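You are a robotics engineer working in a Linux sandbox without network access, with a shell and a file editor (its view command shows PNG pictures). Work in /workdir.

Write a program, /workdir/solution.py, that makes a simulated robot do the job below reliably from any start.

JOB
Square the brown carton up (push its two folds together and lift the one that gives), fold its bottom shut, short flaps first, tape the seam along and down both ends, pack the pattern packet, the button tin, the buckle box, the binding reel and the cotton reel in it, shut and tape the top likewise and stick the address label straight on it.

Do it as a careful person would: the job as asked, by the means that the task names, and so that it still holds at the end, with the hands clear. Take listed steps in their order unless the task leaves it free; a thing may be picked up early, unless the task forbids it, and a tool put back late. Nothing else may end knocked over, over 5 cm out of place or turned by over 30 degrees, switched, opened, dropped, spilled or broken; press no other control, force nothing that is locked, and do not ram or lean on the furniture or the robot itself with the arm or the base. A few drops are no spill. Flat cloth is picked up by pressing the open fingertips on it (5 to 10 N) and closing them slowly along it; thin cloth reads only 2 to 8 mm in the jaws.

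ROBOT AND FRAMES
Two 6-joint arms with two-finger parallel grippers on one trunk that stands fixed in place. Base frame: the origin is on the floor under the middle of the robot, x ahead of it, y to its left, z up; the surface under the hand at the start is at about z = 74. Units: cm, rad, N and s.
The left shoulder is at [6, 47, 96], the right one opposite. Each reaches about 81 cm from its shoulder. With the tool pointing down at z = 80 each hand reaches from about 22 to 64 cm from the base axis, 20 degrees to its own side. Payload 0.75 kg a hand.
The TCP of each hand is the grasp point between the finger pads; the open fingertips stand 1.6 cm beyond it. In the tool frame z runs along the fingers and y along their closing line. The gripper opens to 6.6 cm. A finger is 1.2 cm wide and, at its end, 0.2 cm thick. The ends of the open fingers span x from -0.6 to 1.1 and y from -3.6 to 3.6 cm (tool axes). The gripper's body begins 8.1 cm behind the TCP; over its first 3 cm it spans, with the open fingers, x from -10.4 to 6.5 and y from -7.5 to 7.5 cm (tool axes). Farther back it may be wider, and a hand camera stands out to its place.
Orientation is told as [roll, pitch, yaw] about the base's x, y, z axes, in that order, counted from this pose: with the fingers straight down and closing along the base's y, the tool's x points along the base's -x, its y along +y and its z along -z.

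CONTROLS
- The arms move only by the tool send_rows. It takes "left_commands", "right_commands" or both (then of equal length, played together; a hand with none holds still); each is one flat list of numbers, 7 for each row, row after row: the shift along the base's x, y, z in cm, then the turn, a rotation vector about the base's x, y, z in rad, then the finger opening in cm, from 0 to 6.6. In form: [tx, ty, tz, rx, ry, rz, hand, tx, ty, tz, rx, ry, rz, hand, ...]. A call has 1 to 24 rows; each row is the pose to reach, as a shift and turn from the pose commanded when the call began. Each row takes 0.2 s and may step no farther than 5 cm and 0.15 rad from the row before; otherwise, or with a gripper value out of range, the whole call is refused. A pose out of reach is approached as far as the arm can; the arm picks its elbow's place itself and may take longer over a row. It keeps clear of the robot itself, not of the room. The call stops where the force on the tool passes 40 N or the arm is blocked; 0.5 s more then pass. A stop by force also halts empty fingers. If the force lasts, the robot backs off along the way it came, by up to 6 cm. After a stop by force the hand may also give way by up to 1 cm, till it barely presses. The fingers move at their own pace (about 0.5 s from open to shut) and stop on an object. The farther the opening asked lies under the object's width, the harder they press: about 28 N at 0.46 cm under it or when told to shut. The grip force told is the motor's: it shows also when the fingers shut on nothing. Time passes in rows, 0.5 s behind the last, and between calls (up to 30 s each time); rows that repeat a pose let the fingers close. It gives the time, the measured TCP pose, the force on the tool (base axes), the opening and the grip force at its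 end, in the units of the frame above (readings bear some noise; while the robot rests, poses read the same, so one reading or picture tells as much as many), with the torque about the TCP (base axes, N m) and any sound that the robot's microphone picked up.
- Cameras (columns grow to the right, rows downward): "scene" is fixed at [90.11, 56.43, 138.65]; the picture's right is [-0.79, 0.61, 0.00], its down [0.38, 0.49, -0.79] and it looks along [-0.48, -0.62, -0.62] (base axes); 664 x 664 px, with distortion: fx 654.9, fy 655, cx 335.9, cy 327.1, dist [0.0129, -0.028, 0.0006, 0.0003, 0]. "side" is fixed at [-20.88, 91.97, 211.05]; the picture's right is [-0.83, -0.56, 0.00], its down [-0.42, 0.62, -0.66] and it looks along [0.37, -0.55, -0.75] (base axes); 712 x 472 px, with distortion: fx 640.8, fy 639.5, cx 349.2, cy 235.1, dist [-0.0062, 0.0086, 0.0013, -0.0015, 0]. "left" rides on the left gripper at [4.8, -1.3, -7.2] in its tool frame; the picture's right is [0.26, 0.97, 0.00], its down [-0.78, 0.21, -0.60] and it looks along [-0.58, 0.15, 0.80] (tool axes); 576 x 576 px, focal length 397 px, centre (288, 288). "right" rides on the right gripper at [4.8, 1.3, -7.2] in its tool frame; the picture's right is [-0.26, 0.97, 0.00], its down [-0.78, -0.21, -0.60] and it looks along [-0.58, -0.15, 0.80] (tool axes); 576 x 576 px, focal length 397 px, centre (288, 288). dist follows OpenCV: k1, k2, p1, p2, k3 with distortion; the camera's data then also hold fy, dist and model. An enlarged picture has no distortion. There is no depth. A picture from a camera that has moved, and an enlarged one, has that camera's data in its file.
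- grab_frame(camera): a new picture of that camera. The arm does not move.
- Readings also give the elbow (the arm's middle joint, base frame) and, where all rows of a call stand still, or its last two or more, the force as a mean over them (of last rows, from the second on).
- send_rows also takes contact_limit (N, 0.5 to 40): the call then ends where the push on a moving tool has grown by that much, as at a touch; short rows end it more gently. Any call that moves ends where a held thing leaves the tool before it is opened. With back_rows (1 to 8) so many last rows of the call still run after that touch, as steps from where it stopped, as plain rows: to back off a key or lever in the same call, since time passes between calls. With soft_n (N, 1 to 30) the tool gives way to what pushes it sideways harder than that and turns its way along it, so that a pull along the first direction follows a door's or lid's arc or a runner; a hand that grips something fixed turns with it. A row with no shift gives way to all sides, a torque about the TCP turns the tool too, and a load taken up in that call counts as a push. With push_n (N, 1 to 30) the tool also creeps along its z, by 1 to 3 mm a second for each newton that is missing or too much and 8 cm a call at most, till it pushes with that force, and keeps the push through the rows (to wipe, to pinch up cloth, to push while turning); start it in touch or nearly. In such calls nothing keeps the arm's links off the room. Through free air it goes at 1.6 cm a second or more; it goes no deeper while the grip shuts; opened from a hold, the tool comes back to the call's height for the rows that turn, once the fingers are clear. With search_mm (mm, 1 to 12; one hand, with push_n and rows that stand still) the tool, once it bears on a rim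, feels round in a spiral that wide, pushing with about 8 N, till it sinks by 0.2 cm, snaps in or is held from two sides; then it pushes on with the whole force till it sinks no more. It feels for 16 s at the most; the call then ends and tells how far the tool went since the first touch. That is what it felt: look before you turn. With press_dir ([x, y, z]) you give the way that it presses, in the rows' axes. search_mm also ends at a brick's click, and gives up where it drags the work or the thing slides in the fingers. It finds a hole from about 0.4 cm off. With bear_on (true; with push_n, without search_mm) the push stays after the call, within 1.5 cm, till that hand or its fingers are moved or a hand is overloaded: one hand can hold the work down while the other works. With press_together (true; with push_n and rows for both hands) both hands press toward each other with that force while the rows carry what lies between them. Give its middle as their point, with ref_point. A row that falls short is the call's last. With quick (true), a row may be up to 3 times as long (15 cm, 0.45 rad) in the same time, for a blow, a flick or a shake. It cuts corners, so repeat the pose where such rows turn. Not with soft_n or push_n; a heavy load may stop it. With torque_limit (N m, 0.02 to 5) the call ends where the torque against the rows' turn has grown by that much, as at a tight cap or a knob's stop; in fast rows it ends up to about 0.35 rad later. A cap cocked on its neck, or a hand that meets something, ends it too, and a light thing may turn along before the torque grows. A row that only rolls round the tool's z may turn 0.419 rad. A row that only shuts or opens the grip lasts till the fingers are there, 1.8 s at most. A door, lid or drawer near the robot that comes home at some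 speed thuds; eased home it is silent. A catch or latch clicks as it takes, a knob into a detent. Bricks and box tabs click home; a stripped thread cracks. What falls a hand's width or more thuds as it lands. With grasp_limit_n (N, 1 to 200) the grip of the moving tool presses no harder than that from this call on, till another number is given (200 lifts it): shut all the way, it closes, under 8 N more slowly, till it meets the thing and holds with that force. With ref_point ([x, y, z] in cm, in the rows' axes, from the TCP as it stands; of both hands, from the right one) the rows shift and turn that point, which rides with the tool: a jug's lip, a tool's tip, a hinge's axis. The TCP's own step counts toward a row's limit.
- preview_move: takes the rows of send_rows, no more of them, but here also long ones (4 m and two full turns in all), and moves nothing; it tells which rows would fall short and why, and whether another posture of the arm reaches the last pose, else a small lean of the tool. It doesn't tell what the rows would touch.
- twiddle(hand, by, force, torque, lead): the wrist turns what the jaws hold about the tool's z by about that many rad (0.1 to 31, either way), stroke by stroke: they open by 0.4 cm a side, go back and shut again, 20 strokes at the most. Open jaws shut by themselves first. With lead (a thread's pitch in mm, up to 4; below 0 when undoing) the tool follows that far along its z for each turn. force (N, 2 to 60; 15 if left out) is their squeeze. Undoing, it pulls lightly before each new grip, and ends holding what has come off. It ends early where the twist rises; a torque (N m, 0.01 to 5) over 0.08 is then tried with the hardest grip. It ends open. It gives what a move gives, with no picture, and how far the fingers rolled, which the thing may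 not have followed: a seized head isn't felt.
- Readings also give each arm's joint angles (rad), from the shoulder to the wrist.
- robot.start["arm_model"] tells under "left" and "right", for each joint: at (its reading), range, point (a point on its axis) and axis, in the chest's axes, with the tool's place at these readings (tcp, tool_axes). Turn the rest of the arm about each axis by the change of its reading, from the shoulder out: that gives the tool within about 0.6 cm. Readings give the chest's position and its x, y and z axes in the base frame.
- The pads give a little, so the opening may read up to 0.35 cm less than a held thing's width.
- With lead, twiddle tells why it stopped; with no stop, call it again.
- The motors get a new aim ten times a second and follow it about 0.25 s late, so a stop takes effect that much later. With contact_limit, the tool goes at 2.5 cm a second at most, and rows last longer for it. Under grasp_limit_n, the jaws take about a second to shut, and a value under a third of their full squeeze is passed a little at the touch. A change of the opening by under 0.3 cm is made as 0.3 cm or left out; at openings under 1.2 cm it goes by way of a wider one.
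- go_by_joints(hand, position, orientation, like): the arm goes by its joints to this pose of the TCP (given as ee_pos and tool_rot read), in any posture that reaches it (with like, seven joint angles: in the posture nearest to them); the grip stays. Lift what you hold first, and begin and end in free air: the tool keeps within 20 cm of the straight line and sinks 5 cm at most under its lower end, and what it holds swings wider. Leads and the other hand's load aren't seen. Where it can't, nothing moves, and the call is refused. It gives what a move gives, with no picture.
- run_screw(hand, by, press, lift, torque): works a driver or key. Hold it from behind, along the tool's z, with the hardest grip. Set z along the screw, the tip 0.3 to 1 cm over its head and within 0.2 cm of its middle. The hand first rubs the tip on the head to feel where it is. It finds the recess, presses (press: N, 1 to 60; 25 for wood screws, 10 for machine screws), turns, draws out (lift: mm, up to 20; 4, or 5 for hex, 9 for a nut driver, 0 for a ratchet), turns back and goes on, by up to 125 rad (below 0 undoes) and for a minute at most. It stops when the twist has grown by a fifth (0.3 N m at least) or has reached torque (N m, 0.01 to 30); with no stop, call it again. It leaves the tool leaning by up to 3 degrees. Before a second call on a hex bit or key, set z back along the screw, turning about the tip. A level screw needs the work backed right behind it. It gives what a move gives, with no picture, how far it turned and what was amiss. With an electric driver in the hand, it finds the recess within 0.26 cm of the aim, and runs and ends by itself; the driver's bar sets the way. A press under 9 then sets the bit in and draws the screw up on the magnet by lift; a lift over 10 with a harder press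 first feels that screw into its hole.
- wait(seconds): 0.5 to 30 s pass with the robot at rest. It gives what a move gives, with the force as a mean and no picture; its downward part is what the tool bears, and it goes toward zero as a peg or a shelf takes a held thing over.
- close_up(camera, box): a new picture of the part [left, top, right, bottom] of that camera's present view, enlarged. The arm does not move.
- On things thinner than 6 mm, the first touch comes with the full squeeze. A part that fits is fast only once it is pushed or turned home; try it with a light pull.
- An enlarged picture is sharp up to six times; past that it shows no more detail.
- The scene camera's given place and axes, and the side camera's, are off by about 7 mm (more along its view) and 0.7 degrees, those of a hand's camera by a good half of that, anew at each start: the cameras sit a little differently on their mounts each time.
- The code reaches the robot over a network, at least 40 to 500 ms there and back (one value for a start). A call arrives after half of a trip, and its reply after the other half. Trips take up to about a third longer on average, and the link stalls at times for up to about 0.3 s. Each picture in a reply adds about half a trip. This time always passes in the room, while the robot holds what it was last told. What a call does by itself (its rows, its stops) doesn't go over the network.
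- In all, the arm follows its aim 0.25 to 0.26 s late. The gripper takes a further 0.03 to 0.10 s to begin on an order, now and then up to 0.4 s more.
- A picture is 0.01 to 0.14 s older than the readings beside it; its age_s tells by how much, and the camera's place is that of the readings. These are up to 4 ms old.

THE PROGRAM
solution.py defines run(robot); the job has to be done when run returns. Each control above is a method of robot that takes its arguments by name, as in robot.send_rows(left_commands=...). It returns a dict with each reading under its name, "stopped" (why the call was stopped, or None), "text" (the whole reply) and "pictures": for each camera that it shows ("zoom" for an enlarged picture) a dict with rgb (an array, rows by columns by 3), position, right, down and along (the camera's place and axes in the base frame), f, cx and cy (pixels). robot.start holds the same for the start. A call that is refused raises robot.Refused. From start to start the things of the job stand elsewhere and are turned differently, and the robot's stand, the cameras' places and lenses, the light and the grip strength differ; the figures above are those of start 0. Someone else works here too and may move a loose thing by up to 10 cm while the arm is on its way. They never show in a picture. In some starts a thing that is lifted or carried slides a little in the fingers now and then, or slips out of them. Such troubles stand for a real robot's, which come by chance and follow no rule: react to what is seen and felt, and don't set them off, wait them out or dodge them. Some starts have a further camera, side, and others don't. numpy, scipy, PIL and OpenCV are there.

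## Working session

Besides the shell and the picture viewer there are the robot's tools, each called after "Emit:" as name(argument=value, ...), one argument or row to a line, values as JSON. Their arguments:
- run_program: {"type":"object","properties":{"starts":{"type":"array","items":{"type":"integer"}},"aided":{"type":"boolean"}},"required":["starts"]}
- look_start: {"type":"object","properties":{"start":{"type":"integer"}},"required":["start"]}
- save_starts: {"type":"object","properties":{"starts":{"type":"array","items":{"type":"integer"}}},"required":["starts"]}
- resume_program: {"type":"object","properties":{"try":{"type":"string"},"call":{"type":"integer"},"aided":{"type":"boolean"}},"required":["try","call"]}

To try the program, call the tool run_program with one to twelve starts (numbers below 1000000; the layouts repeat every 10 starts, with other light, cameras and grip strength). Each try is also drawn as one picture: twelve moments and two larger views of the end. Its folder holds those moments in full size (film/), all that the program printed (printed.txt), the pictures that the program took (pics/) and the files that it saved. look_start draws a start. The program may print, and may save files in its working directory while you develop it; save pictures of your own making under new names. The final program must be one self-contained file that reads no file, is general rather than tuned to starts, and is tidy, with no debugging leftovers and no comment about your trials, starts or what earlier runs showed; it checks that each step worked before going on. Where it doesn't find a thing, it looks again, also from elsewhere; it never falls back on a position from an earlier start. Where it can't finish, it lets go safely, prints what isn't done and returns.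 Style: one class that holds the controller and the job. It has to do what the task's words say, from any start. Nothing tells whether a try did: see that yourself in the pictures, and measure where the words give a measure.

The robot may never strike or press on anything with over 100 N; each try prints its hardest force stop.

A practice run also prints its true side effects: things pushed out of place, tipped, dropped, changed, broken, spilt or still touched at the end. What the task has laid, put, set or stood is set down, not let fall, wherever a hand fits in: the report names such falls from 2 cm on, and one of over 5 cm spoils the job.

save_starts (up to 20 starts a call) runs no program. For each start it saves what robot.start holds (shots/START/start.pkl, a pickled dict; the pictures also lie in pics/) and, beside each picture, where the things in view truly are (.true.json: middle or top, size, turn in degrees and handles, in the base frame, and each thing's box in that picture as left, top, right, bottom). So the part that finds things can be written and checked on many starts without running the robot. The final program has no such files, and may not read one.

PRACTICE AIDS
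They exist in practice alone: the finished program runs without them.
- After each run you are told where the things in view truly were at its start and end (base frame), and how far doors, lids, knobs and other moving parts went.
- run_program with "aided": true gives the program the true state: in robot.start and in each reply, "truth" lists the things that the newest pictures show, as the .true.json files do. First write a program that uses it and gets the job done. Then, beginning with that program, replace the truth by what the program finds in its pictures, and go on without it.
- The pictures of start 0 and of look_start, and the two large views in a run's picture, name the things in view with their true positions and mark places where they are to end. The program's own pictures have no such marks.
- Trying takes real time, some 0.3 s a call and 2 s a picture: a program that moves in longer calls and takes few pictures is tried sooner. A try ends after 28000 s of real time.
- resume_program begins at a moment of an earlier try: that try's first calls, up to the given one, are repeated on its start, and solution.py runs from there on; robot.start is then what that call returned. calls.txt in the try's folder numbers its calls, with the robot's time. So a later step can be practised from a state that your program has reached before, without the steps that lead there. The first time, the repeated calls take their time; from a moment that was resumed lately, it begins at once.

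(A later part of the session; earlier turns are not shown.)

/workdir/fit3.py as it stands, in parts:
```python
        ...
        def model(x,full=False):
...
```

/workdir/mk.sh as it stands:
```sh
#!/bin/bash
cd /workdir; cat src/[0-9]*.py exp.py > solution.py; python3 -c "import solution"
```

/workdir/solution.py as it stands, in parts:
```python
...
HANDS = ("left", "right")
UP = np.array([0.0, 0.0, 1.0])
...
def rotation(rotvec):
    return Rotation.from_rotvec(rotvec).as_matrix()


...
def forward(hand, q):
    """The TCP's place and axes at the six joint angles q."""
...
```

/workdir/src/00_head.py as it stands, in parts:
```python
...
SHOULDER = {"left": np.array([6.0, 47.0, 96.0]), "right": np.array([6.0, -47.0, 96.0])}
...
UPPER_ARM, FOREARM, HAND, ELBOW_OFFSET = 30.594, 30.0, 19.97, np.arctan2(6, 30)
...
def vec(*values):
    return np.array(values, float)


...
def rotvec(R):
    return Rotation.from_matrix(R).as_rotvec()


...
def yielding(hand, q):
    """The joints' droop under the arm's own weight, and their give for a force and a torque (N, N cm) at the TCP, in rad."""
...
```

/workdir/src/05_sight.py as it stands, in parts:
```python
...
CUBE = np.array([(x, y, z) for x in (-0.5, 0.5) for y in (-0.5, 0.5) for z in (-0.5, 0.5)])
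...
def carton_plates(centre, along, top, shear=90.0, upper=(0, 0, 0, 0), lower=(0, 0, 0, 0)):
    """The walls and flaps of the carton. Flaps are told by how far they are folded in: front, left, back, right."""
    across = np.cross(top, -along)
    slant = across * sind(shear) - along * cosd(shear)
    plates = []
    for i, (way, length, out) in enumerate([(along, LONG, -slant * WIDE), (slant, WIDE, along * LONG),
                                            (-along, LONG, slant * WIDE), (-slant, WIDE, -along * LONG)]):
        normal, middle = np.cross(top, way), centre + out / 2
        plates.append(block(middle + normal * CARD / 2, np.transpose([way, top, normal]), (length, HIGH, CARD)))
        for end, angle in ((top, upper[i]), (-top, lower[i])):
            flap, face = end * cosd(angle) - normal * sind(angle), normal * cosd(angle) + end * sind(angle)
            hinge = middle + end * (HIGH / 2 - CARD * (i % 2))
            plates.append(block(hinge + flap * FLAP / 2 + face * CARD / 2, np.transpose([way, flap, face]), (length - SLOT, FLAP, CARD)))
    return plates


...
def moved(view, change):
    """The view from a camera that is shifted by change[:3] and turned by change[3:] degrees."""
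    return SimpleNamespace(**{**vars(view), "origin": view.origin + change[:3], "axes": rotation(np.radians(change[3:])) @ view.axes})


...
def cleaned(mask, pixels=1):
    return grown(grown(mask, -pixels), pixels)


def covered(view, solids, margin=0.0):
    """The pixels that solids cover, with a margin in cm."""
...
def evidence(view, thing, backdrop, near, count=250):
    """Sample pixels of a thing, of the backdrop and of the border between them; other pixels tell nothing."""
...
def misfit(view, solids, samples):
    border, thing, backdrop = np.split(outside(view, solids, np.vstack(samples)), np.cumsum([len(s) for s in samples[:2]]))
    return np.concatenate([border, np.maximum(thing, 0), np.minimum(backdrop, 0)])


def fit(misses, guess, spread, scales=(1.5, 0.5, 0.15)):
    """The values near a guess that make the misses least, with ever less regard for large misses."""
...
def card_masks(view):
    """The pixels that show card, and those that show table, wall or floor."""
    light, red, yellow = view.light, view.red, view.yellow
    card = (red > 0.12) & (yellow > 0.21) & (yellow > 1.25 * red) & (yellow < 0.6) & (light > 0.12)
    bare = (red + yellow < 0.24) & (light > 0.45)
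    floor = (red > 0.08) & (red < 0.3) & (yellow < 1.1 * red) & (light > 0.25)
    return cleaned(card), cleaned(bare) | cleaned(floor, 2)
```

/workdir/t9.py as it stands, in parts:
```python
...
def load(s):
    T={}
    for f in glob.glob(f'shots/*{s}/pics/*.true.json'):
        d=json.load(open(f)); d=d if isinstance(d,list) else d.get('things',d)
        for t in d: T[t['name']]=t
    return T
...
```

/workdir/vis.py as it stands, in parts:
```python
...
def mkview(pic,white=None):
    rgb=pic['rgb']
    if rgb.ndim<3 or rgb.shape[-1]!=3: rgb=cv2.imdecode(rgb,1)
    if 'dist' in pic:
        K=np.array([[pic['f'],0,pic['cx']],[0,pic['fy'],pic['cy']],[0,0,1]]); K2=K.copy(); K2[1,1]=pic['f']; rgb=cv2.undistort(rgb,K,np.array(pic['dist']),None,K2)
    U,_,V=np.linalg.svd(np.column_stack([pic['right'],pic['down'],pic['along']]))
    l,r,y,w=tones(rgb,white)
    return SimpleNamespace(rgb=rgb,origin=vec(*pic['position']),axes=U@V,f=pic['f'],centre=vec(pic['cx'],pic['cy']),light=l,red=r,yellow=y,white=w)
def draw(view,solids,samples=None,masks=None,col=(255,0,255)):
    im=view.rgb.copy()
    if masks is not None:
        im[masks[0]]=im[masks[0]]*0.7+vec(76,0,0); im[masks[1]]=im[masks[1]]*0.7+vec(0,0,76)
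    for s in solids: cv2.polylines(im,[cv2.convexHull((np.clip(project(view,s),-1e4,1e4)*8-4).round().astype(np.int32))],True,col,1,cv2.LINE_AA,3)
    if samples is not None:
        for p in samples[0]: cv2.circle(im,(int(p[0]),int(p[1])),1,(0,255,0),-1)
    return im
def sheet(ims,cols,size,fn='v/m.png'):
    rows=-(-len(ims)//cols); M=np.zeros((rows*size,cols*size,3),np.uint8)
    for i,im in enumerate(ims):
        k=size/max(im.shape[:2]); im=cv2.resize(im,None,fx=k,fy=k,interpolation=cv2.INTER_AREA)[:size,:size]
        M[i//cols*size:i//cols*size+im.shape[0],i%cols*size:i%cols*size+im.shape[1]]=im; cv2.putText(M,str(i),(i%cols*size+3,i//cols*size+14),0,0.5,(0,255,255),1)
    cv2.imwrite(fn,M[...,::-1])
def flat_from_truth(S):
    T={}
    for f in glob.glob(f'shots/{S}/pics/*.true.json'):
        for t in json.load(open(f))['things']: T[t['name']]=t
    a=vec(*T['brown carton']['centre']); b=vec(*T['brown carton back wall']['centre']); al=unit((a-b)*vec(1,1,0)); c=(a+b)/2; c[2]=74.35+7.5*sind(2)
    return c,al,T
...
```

View /workdir/v/m.png

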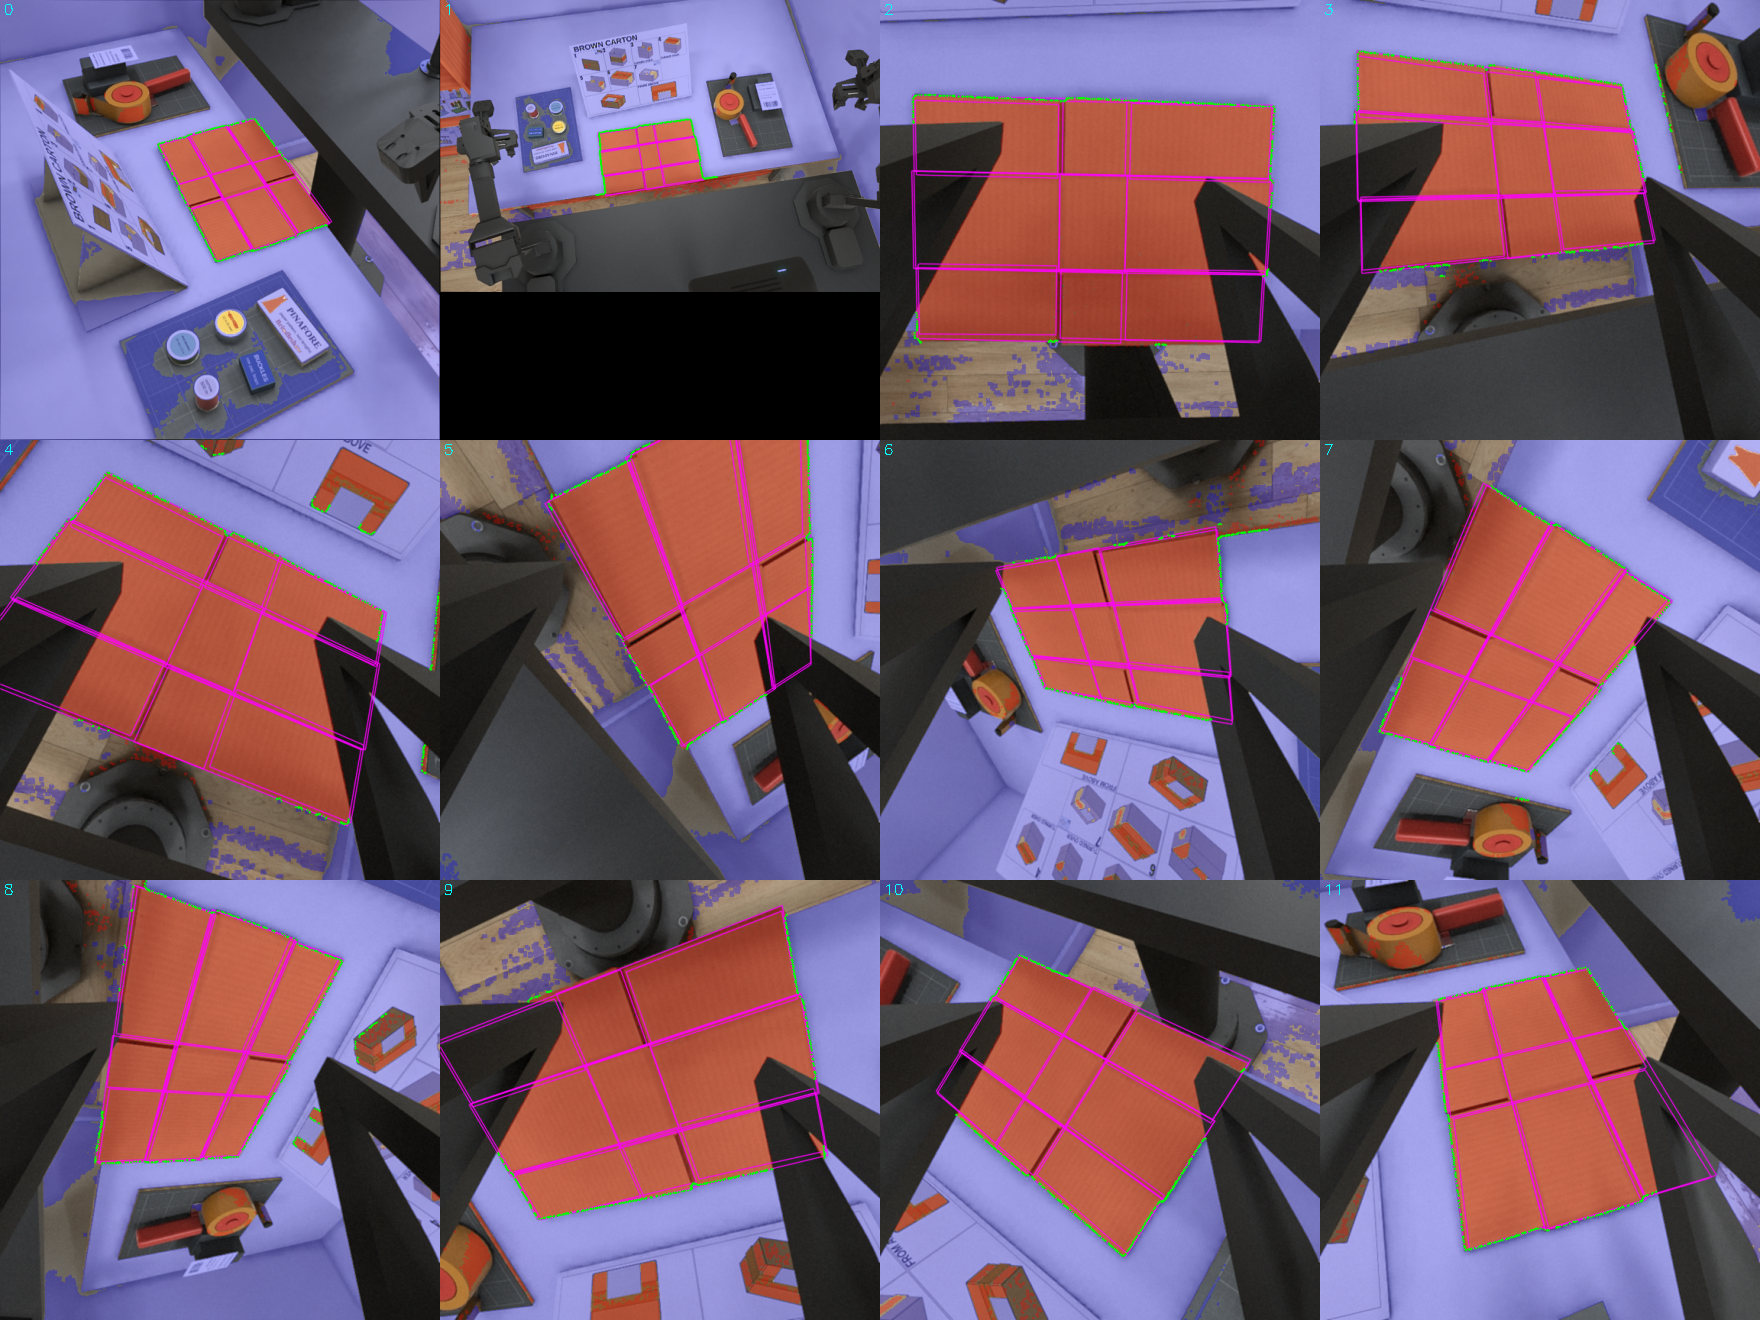

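```bash
cd /workdir && python3 - <<'E'
s=open('src/05_sight.py').read()
s=s.replace("across = np.cross(top, -along)","across = np.cross(top, along)").replace("normal, middle = np.cross(top, way),","normal, middle = np.cross(way, top),")
s=s.replace("floor = (red > 0.08) & (red < 0.3) & (yellow < 1.1 * red) & (light > 0.25)","floor = (red > 0.08) & (red < 0.3) & (yellow < 1.25 * red) & (light > 0.25)")
open('src/05_sight.py','w').write(s)
E
./mk.sh; cat > t22.py <<'E'
from vis import *
import solution
# joint fit of model dimensions, then per picture camera
allv=[]
for S in (15,13,9,0):
    D=pickle.load(open(f'runs/059_start{S}/cal.pkl','rb')); c,al,T=flat_from_truth(S)
    sol=carton_plates(c,al,np.cross(al,UP),2); out=[]; ims=[]
    for d in D:
        if d['cam'] in HANDS or d['tag']=='empty':
            v=mkview(d['pic']); m=card_masks(v)
            ev=evidence(v,*m,covered(v,sol,4),400)
            piv=(forward(d['cam'],d['q'][d['cam']])[0] if d['cam'] in HANDS else v.origin)
            def mv(x): return moved(v,np.r_[x[:3]+piv+rotation(np.radians(x[3:]))@(v.origin-piv)-v.origin,x[3:]])
            x=fit(lambda x:misfit(mv(x),sol,ev),np.zeros(6),[.7,.7,.7,3,3,3],(2,1,.5))
            ev=evidence(v,*m,covered(mv(x),sol,0.8),600)
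            x=fit(lambda x:misfit(mv(x),sol,ev),x,[.7,.7,.7,3,3,3],(.3,.1)); e=misfit(mv(x),sol,ev)[:len(ev[0])]
            J=np.array([(misfit(mv(x+1e-3*k),sol,ev)[:len(e)]-e)/1e-3 for k in np.eye(6)]).T[np.abs(e)<0.15]; H=J.T@J/len(J)*25/0.05**2
            sd=np.sqrt(np.diag(np.linalg.inv(H+1e-3*np.eye(6))))
            if S in(15,) : print(d['tag'],d['cam'][:2],x.round(1).tolist(),f'{np.median(e):.3f} {np.median(np.abs(e)):.3f} {np.mean(np.abs(e)<0.2):.2f}',sd.round(1).tolist())
            out.append(dict(tag=d['tag'],cam=d['cam'],q=d['q'],origin=v.origin,axes=v.axes,x=x,H=H,piv=piv,read=d['read'],true=(mv(x).origin,mv(x).axes),good=np.mean(np.abs(e)<0.2))); ims.append(draw(mv(x),sol,ev))
    pickle.dump(out,open(f'v/cal{S}.pkl','wb'))
    if S==15: sheet([ims[2],ims[23]],2,800)
E
python3 t22.py
```

```text
empty sc [-0.5, 0.6, -1.8, -0.9, -0.0, 0.3] 0.000 0.048 0.99 [0.2, 0.1, 0.4, 0.2, 0.2, 0.1]
empty si [2.2, -0.4, 0.7, 0.2, 0.8, -1.2] 0.070 0.200 0.50 [0.2, 1.3, 0.2, 0.5, 0.1, 0.1]
left0 le [-1.2, -0.7, 0.5, -0.6, -4.7, 0.1] -0.001 0.033 0.96 [0.1, 0.1, 0.0, 0.1, 0.2, 0.1]
left1 le [-0.2, -1.0, 1.1, -2.4, -0.7, -1.4] 0.006 0.049 0.93 [0.2, 0.1, 0.2, 0.2, 0.3, 0.1]
left2 le [-0.5, -1.5, 0.6, -2.2, -2.8, -1.6] 0.000 0.036 0.93 [0.1, 0.1, 0.1, 0.2, 0.2, 0.1]
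left3 le [0.1, -0.6, 0.6, -0.7, -2.2, -0.2] 0.004 0.041 0.93 [0.1, 0.0, 0.2, 0.2, 0.3, 0.1]
left4 le [0.1, 0.5, -0.5, 3.4, 0.7, 0.5] 0.004 0.059 0.87 [0.1, 0.0, 0.2, 0.1, 0.3, 0.1]
left5 le [0.6, -0.1, 0.1, 1.3, -2.8, 1.0] 0.005 0.052 0.99 [0.1, 0.1, 0.1, 0.1, 0.2, 0.1]
left6 le [0.5, -0.4, 0.6, -0.3, -2.8, 0.7] 0.008 0.051 0.91 [0.1, 0.1, 0.1, 0.1, 0.2, 0.1]
left7 le [0.6, 0.1, -0.3, 2.4, -2.1, 0.6] 0.003 0.038 0.93 [0.2, 0.1, 0.1, 0.2, 0.4, 0.1]
left8 le [0.4, 0.1, -1.3, 4.2, 1.8, -0.4] -0.004 0.038 0.90 [0.2, 0.1, 0.1, 0.2, 0.5, 0.1]
left9 le [-1.0, -0.2, -1.3, 3.3, 2.3, -1.5] 0.001 0.048 0.98 [0.2, 0.1, 0.2, 0.2, 0.3, 0.1]
left10 le [1.1, -0.4, -0.1, 3.2, -0.5, 1.6] 0.000 0.033 0.97 [0.1, 0.1, 0.0, 0.2, 0.2, 0.1]
left11 le [-0.8, 0.2, -1.2, 3.1, 0.4, 0.0] 0.004 0.044 0.99 [0.1, 0.2, 0.1, 0.3, 0.2, 0.1]
left12 le [-0.7, 0.4, -1.2, 1.4, 1.4, -0.6] 0.004 0.036 0.98 [0.1, 0.0, 0.1, 0.1, 0.2, 0.1]
left13 le [0.4, 0.0, -1.2, 4.3, 2.0, -0.3] -0.005 0.040 0.92 [0.3, 0.1, 0.1, 0.2, 0.5, 0.1]
left14 le [0.1, 0.5, -0.5, 3.3, 0.6, 0.5] -0.000 0.053 0.93 [0.1, 0.0, 0.2, 0.1, 0.3, 0.1]
right0 ri [0.7, -1.5, 0.8, 2.4, 2.5, -2.2] -0.002 0.036 0.96 [0.2, 0.1, 0.1, 0.2, 0.3, 0.1]
right1 ri [0.6, -1.7, 0.5, 2.2, 1.9, -1.7] 0.002 0.037 0.93 [0.2, 0.2, 0.2, 0.4, 0.3, 0.1]
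right2 ri [0.8, -1.7, 0.0, 1.3, 2.0, -2.6] -0.001 0.037 0.98 [0.1, 0.0, 0.1, 0.1, 0.2, 0.1]
right3 ri [2.8, -2.7, -0.4, 2.5, 2.4, -1.6] -0.001 0.049 0.81 [0.1, 0.1, 0.1, 0.1, 0.2, 0.2]
right4 ri [-0.4, -1.4, 0.8, 1.3, 2.7, -1.1] 0.002 0.045 0.96 [0.2, 0.1, 0.2, 0.1, 0.4, 0.1]
right5 ri [0.3, -0.7, 1.7, 2.0, 3.1, -1.5] -0.005 0.027 0.88 [0.1, 0.1, 0.1, 0.2, 0.3, 0.1]
right6 ri [-0.2, -1.4, 1.2, 1.0, 3.4, -1.0] 0.004 0.055 0.85 [0.1, 0.1, 0.2, 0.2, 0.2, 0.1]
right7 ri [0.7, -1.3, 0.4, 1.8, 4.2, -0.9] 0.019 0.079 0.65 [0.1, 0.0, 0.1, 0.1, 0.2, 0.1]
right8 ri [-0.1, -1.4, 1.4, 1.7, 3.3, -0.6] 0.001 0.034 0.97 [0.1, 0.1, 0.1, 0.2, 0.2, 0.1]
right9 ri [0.2, -0.9, 1.9, 2.3, 1.9, -1.4] -0.001 0.048 0.93 [0.1, 0.1, 0.1, 0.2, 0.2, 0.1]
right10 ri [0.0, -0.6, 1.7, 1.2, 3.6, -1.4] 0.002 0.046 0.93 [0.1, 0.1, 0.1, 0.2, 0.2, 0.1]
right11 ri [0.6, -1.0, 1.7, 2.7, 1.2, -2.0] -0.001 0.052 0.91 [0.1, 0.1, 0.1, 0.2, 0.2, 0.1]
right12 ri [0.2, 0.3, 1.6, 0.4, 3.3, -1.8] 0.006 0.048 0.87 [0.1, 0.1, 0.0, 0.2, 0.2, 0.1]
right13 ri [-0.2, -1.3, 1.4, 1.6, 3.3, -0.6] -0.000 0.039 0.98 [0.1, 0.1, 0.1, 0.2, 0.2, 0.1]
right14 ri [-0.5, -1.4, 0.9, 1.3, 2.7, -1.1] 0.000 0.043 0.99 [0.2, 0.1, 0.2, 0.1, 0.4, 0.1]
```

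View /workdir/v/m.png

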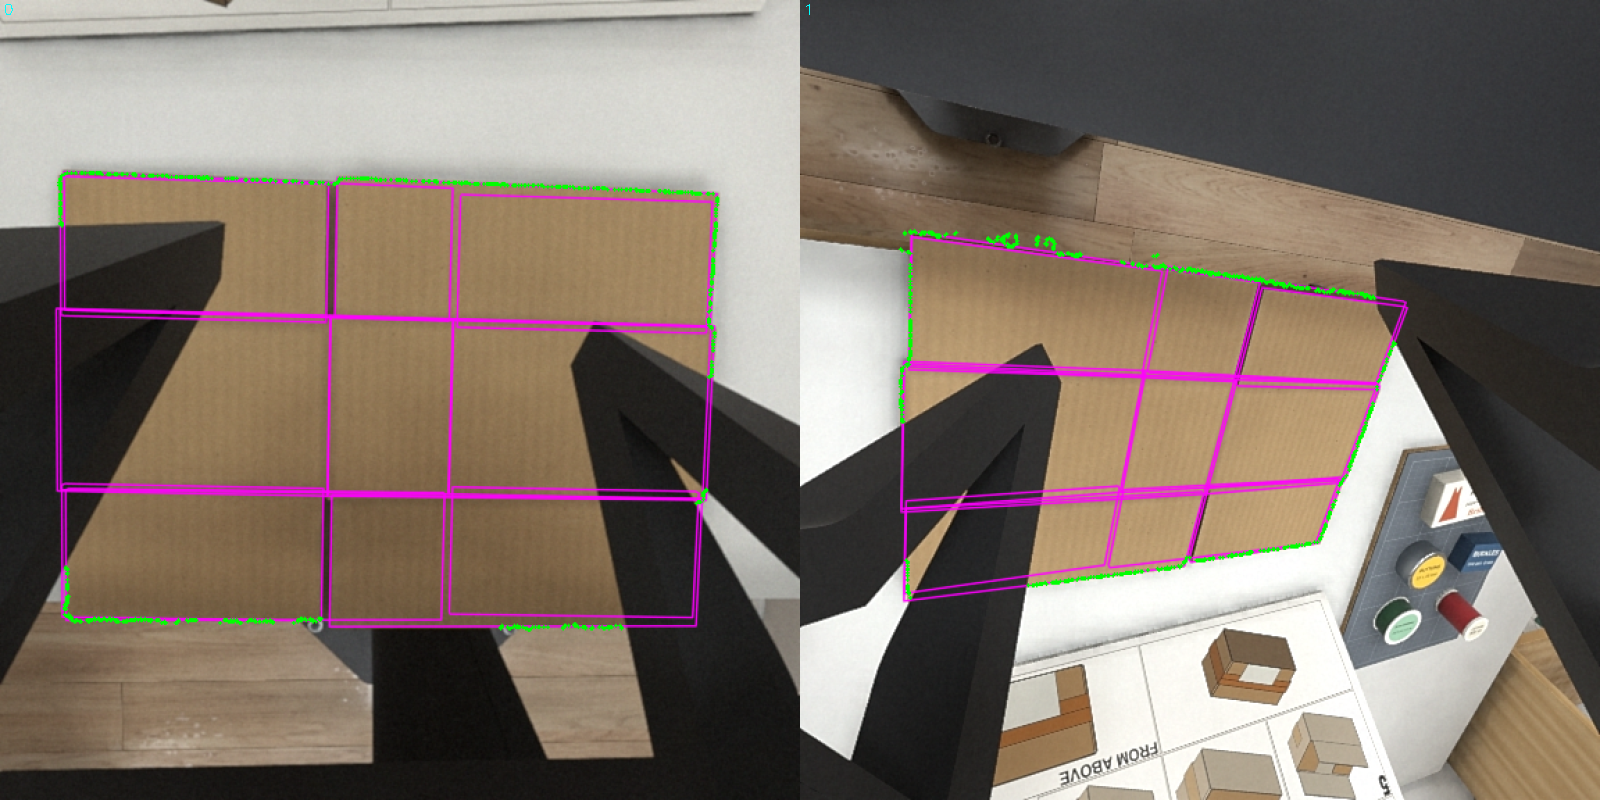

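```bash
cd /workdir && cat > t23.py <<'E'
from vis import *
np.set_printoptions(precision=2,suppress=True,linewidth=220)
DATA={}
for S in (15,13,9,0):
    for h in HANDS: DATA[S,h]=[d for d in pickle.load(open(f'v/cal{S}.pkl','rb')) if d['cam']==h and d['good']>0.84]
def torq(h,q):
    # gravity torque per joint (N m) for rough masses
    def U(q):
        p,R=forward(h,q); w=p-R[:,2]*HAND; e=UPPER_ARM*np.cos(q[1]+ELBOW_OFFSET)
        return vec(e,w[2],R[2,2]*10,R[2,0]*10)
    return (np.array([U(q+1e-5*e) for e in np.eye(6)])-U(q))/1e-5
def resid(h,d,dq,eye,base=np.zeros(6)):
    q=d['q'][h]; p0,R0=forward(h,q); p,R=forward(h,q+dq)
    B=rotation(np.radians(base[3:])); p=SHOULDER[h]+B@(p-SHOULDER[h])+base[:3]; R=B@R
    o=p+R@(R0.T@(d['origin']-p0)+eye[:3]); A=R@rotation(np.radians(eye[3:]))@R0.T@d['axes']
    T=A@d['axes'].T; x=np.r_[o-p0-T@(d['origin']-p0),np.degrees(rotvec(T))]
    return x-d['x']
def weight(d):
    C=np.linalg.inv(d['H']+1e-3*np.eye(6))+np.diag([.05]*3+[.1]*3)**2
    return np.linalg.cholesky(np.linalg.inv(C)).T
for k in DATA:
    for d in DATA[k]: d['W']=weight(d); d['droop']=np.degrees(yielding(k[1],d['q'][k[1]])[0])
def run(name,model,prior,show=True):
    print('##',name); tot=[]
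    for (S,h),L in DATA.items():
        f=lambda x:np.concatenate([d['W']@resid(h,d,*model(x,d,h)) for d in L]+[x/prior])
        r=least_squares(f,np.zeros(len(prior)),loss='soft_l1'); E=np.array([resid(h,d,*model(r.x,d,h)) for d in L]); tot.append(np.sqrt(np.mean(r.fun**2)))
        if show: print(S,h[0],len(L),f'chi {tot[-1]:.2f}',r.x,'rms',np.sqrt((E**2).mean(0)))
    print('mean chi',np.mean(tot))
if __name__=='__main__':
    run('offsets+eye',lambda x,d,h:(np.radians(x[:6]),x[6:12]),vec(*[3]*6,.3,.3,.3,.4,.4,.4))
    run('+flex',lambda x,d,h:(np.radians(x[:6]+x[12:18]*d['droop']),x[6:12]),vec(*[3]*6,.3,.3,.3,.4,.4,.4,*[3]*6))
    run('+sign',lambda x,d,h:(np.radians(x[:6]+x[12:18]*np.tanh(d['droop']*20)),x[6:12]),vec(*[3]*6,.3,.3,.3,.4,.4,.4,*[1]*6))
    run('+base',lambda x,d,h:(np.radians(x[:6]),x[6:12],x[12:18]),vec(*[3]*6,.3,.3,.3,.4,.4,.4,1,1,1,1,1,.01))
E
python3 t23.py
```

```text
## offsets+eye
15 l 15 chi 1.77 [ 1.47 -0.13  0.12 -3.26 -0.84  3.14 -0.3   0.13 -0.17  0.25  0.2  -0.05] rms [0.4  0.18 0.23 0.36 0.75 0.18]
15 r 13 chi 2.39 [-1.2  -1.08  0.82  2.41  0.69  0.14  0.55 -0.31 -0.67 -0.2   0.65  0.06] rms [0.27 0.42 0.32 0.83 0.55 0.28]
13 l 12 chi 2.03 [ 0.01 -0.11  0.3   1.23 -1.62  1.92  0.14 -0.17 -0.33  0.48  0.22  0.01] rms [0.29 0.2  0.23 0.31 0.77 0.11]
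13 r 15 chi 1.19 [ 1.28 -0.05  0.23 -3.7  -0.69 -0.76 -0.28 -0.24  0.37 -0.16 -0.3  -0.  ] rms [0.17 0.15 0.08 0.28 0.34 0.22]
9 l 14 chi 1.33 [-1.18 -0.11  0.09  2.54  0.78  4.22  0.42 -0.31 -0.67 -0.25  0.21 -0.04] rms [0.18 0.21 0.25 0.37 0.36 0.18]
9 r 15 chi 1.49 [-1.03 -0.02 -0.28  1.9   1.34  2.47  0.27  0.03 -0.35 -0.09  0.26  0.06] rms [0.19 0.22 0.13 0.47 0.37 0.11]
0 l 13 chi 1.39 [ 1.05  0.45 -0.58 -1.72 -1.22 -2.26  0.07 -0.01 -0.05  0.15  0.16  0.04] rms [0.3  0.2  0.17 0.27 0.58 0.15]
0 r 11 chi 1.37 [ 0.83  0.33 -0.62 -3.19  1.1   3.22 -0.42 -0.22  0.31 -0.16  0.45  0.06] rms [0.22 0.15 0.14 0.26 0.44 0.15]
mean chi 1.6201526661714056
## +flex
15 l 15 chi 1.61 [ 1.46 -0.67  0.07 -3.29 -0.99  3.17 -0.33  0.14 -0.16  0.33  0.32 -0.06 -0.    0.42  0.58  0.12 -0.24  1.09] rms [0.41 0.18 0.21 0.35 0.75 0.2 ]
15 r 13 chi 2.20 [-1.35 -1.45  1.27  2.66  0.77  0.06  0.57 -0.31 -0.56 -0.14  0.73  0.05 -0.    0.18 -0.64  0.84 -1.22  0.79] rms [0.24 0.39 0.3  0.74 0.5  0.33]
13 l 12 chi 1.79 [ 0.01 -1.03  0.81  1.2  -1.68  1.93  0.08 -0.17 -0.25  0.51  0.3   0.01  0.    0.66 -0.65  0.18 -0.35 -0.01] rms [0.27 0.23 0.21 0.33 0.76 0.11]
13 r 15 chi 1.04 [ 1.26 -0.02  0.65 -3.72 -0.64 -0.72 -0.25 -0.22  0.34 -0.1  -0.35  0.01  0.    0.12 -1.17 -0.45  0.4   1.48] rms [0.18 0.14 0.09 0.2  0.34 0.19]
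9 l 14 chi 1.18 [-1.21 -0.65  0.19  2.59  0.81  4.17  0.4  -0.34 -0.7  -0.32  0.28 -0.04 -0.    0.51 -0.41 -0.01  0.19 -1.35] rms [0.14 0.21 0.2  0.38 0.29 0.17]
9 r 15 chi 1.39 [-1.07  0.32  0.38  1.92  1.34  2.4   0.29  0.06 -0.38 -0.02  0.23  0.05  0.   -0.24 -1.6  -0.29 -0.33  0.17] rms [0.18 0.23 0.12 0.46 0.3  0.11]
0 l 13 chi 1.27 [ 1.01 -0.38  0.12 -1.64 -1.23 -2.29 -0.   -0.02  0.01  0.1   0.25  0.05 -0.    0.63 -1.33  0.13  0.65 -0.74] rms [0.29 0.21 0.18 0.27 0.59 0.14]
0 r 11 chi 1.20 [ 0.81  0.88 -0.08 -3.19  1.15  3.17 -0.37 -0.21  0.28 -0.13  0.34  0.06  0.   -0.4  -1.47 -0.41  0.08  0.45] rms [0.22 0.15 0.13 0.21 0.45 0.15]
mean chi 1.4590885396076447
## +sign
15 l 15 chi 1.71 [ 1.47 -0.14  0.18 -3.29 -0.93  3.15 -0.25  0.13 -0.16  0.3   0.18 -0.06 -0.   -0.02  0.02  0.04 -0.05  0.17] rms [0.41 0.18 0.23 0.38 0.78 0.17]
15 r 13 chi 2.28 [-1.29 -0.95  0.78  2.55  0.73  0.04  0.6  -0.32 -0.67 -0.14  0.62  0.06  0.   -0.1   0.08  0.01 -0.13  0.06] rms [0.24 0.42 0.31 0.79 0.51 0.29]
13 l 12 chi 1.95 [ 0.02 -0.04  0.24  1.22 -1.63  1.92  0.18 -0.17 -0.36  0.49  0.21  0.01  0.   -0.    0.03  0.02 -0.05  0.05] rms [0.3  0.2  0.22 0.31 0.76 0.1 ]
13 r 15 chi 1.10 [ 1.27  0.    0.17 -3.71 -0.67 -0.72 -0.27 -0.23  0.36 -0.15 -0.3   0.    0.    0.    0.02 -0.03  0.03  0.15] rms [0.17 0.15 0.08 0.25 0.34 0.19]
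9 l 14 chi 1.27 [-1.17  0.05 -0.09  2.53  0.87  4.23  0.45 -0.31 -0.73 -0.24  0.17 -0.04  0.    0.01 -0.01 -0.04 -0.03 -0.11] rms [0.17 0.21 0.23 0.36 0.32 0.17]
9 r 15 chi 1.40 [-1.06  0.05 -0.22  1.93  1.27  2.4   0.28  0.05 -0.38 -0.04  0.27  0.05  0.    0.   -0.02 -0.06 -0.1   0.01] rms [0.18 0.23 0.12 0.45 0.34 0.12]
0 l 13 chi 1.34 [ 1.05  0.31 -0.49 -1.74 -1.21 -2.23  0.03 -0.01 -0.01  0.16  0.19  0.04  0.    0.03 -0.05  0.04  0.07 -0.07] rms [0.28 0.2  0.17 0.29 0.58 0.14]
0 r 11 chi 1.29 [ 0.84  0.34 -0.59 -3.22  1.11  3.22 -0.41 -0.23  0.29 -0.14  0.41  0.07  0.    0.04 -0.06 -0.08  0.01  0.02] rms [0.23 0.15 0.15 0.24 0.43 0.15]
mean chi 1.5421374626651991
## +base
15 l 15 chi 1.46 [ 1.18  0.07 -0.29 -3.46 -0.77  2.89 -0.39  0.01 -0.01  0.06  0.28 -0.04 -0.26  0.14  0.   -0.39  0.39 -0.  ] rms [0.39 0.2  0.17 0.35 0.74 0.14]
15 r 13 chi 1.58 [-0.78 -2.11  0.48  2.08  0.69  0.6   0.5  -0.14 -0.32 -0.12  0.59  0.04  0.34 -0.56  0.07 -0.42  1.36 -0.  ] rms [0.14 0.34 0.24 0.58 0.31 0.25]
13 l 12 chi 1.50 [-0.86  0.45 -0.36  1.08 -1.57  1.    0.06 -0.16 -0.06  0.14  0.33  0.01 -0.94 -0.1   0.12 -0.43  0.36  0.  ] rms [0.22 0.16 0.16 0.19 0.66 0.1 ]
13 r 15 chi 1.04 [ 1.    0.44  0.27 -3.71 -0.74 -1.06 -0.23 -0.25  0.24 -0.08 -0.3  -0.   -0.14  0.28  0.03  0.26 -0.21  0.  ] rms [0.16 0.15 0.09 0.2  0.35 0.22]
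9 l 14 chi 1.12 [-1.07  0.66 -0.21  2.46  0.69  4.34  0.44 -0.39 -0.53 -0.27  0.11 -0.02  0.07  0.17  0.54 -0.2   0.06  0.  ] rms [0.13 0.19 0.15 0.31 0.23 0.21]
9 r 15 chi 0.74 [-0.53 -0.52  0.17  1.82  1.04  2.85  0.31  0.11 -0.21 -0.16  0.07  0.04  0.41 -0.38 -0.09  0.46  0.32 -0.  ] rms [0.15 0.08 0.08 0.14 0.28 0.12]
0 l 13 chi 0.92 [ 0.3   0.78 -1.03 -1.75 -1.11 -3.08  0.14 -0.02  0.13 -0.16  0.09  0.03 -0.8  -0.1  -0.17 -0.38  0.19 -0.  ] rms [0.3  0.18 0.18 0.26 0.57 0.12]
0 r 11 chi 1.09 [ 0.52  0.08 -0.27 -3.32  1.05  2.84 -0.28 -0.25  0.11 -0.05  0.31  0.07  0.08  0.36 -0.09  0.27  0.43  0.  ] rms [0.23 0.12 0.1  0.17 0.44 0.17]
mean chi 1.180296284127556
```

```bash
cd /workdir
cat > t24.py <<'E'
from vis import *
np.set_printoptions(precision=2,suppress=True,linewidth=220)
def wedge(side,gap,P):
    x0,x1,y0,t,z,a0,a1,ai,ao=P; L=2.5
    return np.array([(x+sx*d*a,side*(gap/2+y0+yy+d*b),z-d) for d in (0,L) for x,sx,a in((x0,-1,a0),(x1,1,a1)) for yy,b in((0,ai),(t,ao))])
P0=[-.6,.6,0,.2,1.6,.23,.23,0,.18]
V=[]
for S in sorted(int(d.split('/')[-1]) for d in glob.glob('shots/*')):
    st=pickle.load(open(f'shots/{S}/start.pkl','rb'))
    for h in HANDS:
        v=mkview(st['pictures'][h]); R=Rotation.from_euler('xyz',st[h+'_tool_rot']).as_matrix()@np.diag([-1.,1,-1]); p=vec(*st[h+'_ee_pos'])
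        v.origin=R.T@(v.origin-p); v.axes=R.T@v.axes; v.h=h; v.S=S; v.gap=st[h+'_finger_gap']
        dark=cleaned((v.light<0.33)&(np.abs(v.red)+np.abs(v.yellow)<0.2)); bright=cleaned(v.light>0.42)
        near=covered(v,[wedge(s,6.6,P0)[:4].mean(0)+CUBE*1.6-vec(0,0,.4) for s in(-1,1)],0.1)
        v.ev=evidence(v,dark,bright,near,150); v.ev=(v.ev[0],v.ev[1][:0],v.ev[2]); V.append(v)
print(V[0].origin,V[1].origin,V[0].axes,V[0].gap,np.std([v.origin for v in V[::2]],0),np.std([v.gap for v in V]))
P=np.array(P0*2)
sol=lambda P:[wedge(-1,6.6,P[:9]),wedge(1,6.6,P[9:])]
for it in range(4):
    for v in V:
        v.x=fit(lambda x:misfit(moved(v,np.r_[x,0,0,0]),sol(P),v.ev),[0,0,0],[.3]*3,(.4,.1,.04)); v.e=np.abs(misfit(moved(v,np.r_[v.x,0,0,0]),sol(P),v.ev)[:len(v.ev[0])])
    G=[v for v in V if len(v.e)>100 and np.mean(v.e<0.1)>0.75]; m=np.mean([v.x for v in G],0)
    for v in G: v.x=v.x-m
    P=fit(lambda P:np.concatenate([misfit(moved(v,np.r_[v.x,0,0,0]),sol(P),v.ev) for v in G])/3,P,[.3,.3,.1,.02,.2,.1,.1,.05,.05]*2,(.05,.02))
    print(len(G),m,np.std([v.x for v in G],0),np.median(np.concatenate([v.e for v in G])),P)
ims=[]
for v in G[:8]:
    im=draw(moved(v,np.r_[v.x,0,0,0]),sol(P),v.ev); ims.append(im[60:400])
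sheet(ims,4,480)
print([(v.S,v.h[0],v.x.round(2).tolist()) for v in V if v.S in(15,13,9,0)])
E
python3 t24.py
```

```text
[ 4.86 -1.21 -7.11] [ 4.82  1.27 -7.26] [[ 0.26 -0.78 -0.58]
 [ 0.97  0.21  0.15]
 [ 0.   -0.6   0.8 ]] 6.59 [0.05 0.05 0.09] 0.007156970184528065
27 [-0.39 -0.03  0.35] [0.38 0.18 0.29] 0.022221284182692026 [-0.17  0.97 -0.04  0.18  1.24  0.32  0.26  0.05  0.21 -0.17  0.98 -0.    0.2   1.21  0.27  0.24  0.04  0.27]
41 [ 0.06  0.01 -0.11] [0.35 0.17 0.34] 0.017519400376870265 [-0.17  0.93 -0.07  0.17  1.31  0.44  0.24  0.12  0.3  -0.16  0.94 -0.06  0.17  1.27  0.34  0.22  0.08  0.38]
48 [ 0.02 -0.   -0.06] [0.35 0.19 0.37] 0.015341490118700382 [-0.15  0.85 -0.07  0.16  1.5   0.44  0.23  0.13  0.34 -0.13  0.92 -0.08  0.16  1.33  0.37  0.19  0.1   0.46]
49 [ 0.01  0.   -0.  ] [0.34 0.19 0.38] 0.01322252898363332 [-0.14  0.82 -0.06  0.17  1.55  0.41  0.23  0.11  0.36 -0.09  0.9  -0.09  0.15  1.37  0.38  0.18  0.1   0.5 ]
[(0, 'l', [-0.08, -0.04, 0.2]), (0, 'r', [-0.25, -0.18, 0.3]), (9, 'l', [0.41, -0.3, -0.69]), (9, 'r', [0.34, 0.26, -0.13]), (13, 'l', [-0.07, -0.21, 0.01]), (13, 'r', [-0.33, -0.19, 0.52]), (15, 'l', [-0.32, -0.02, -0.1]), (15, 'r', [0.77, -0.02, -0.77])]
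```

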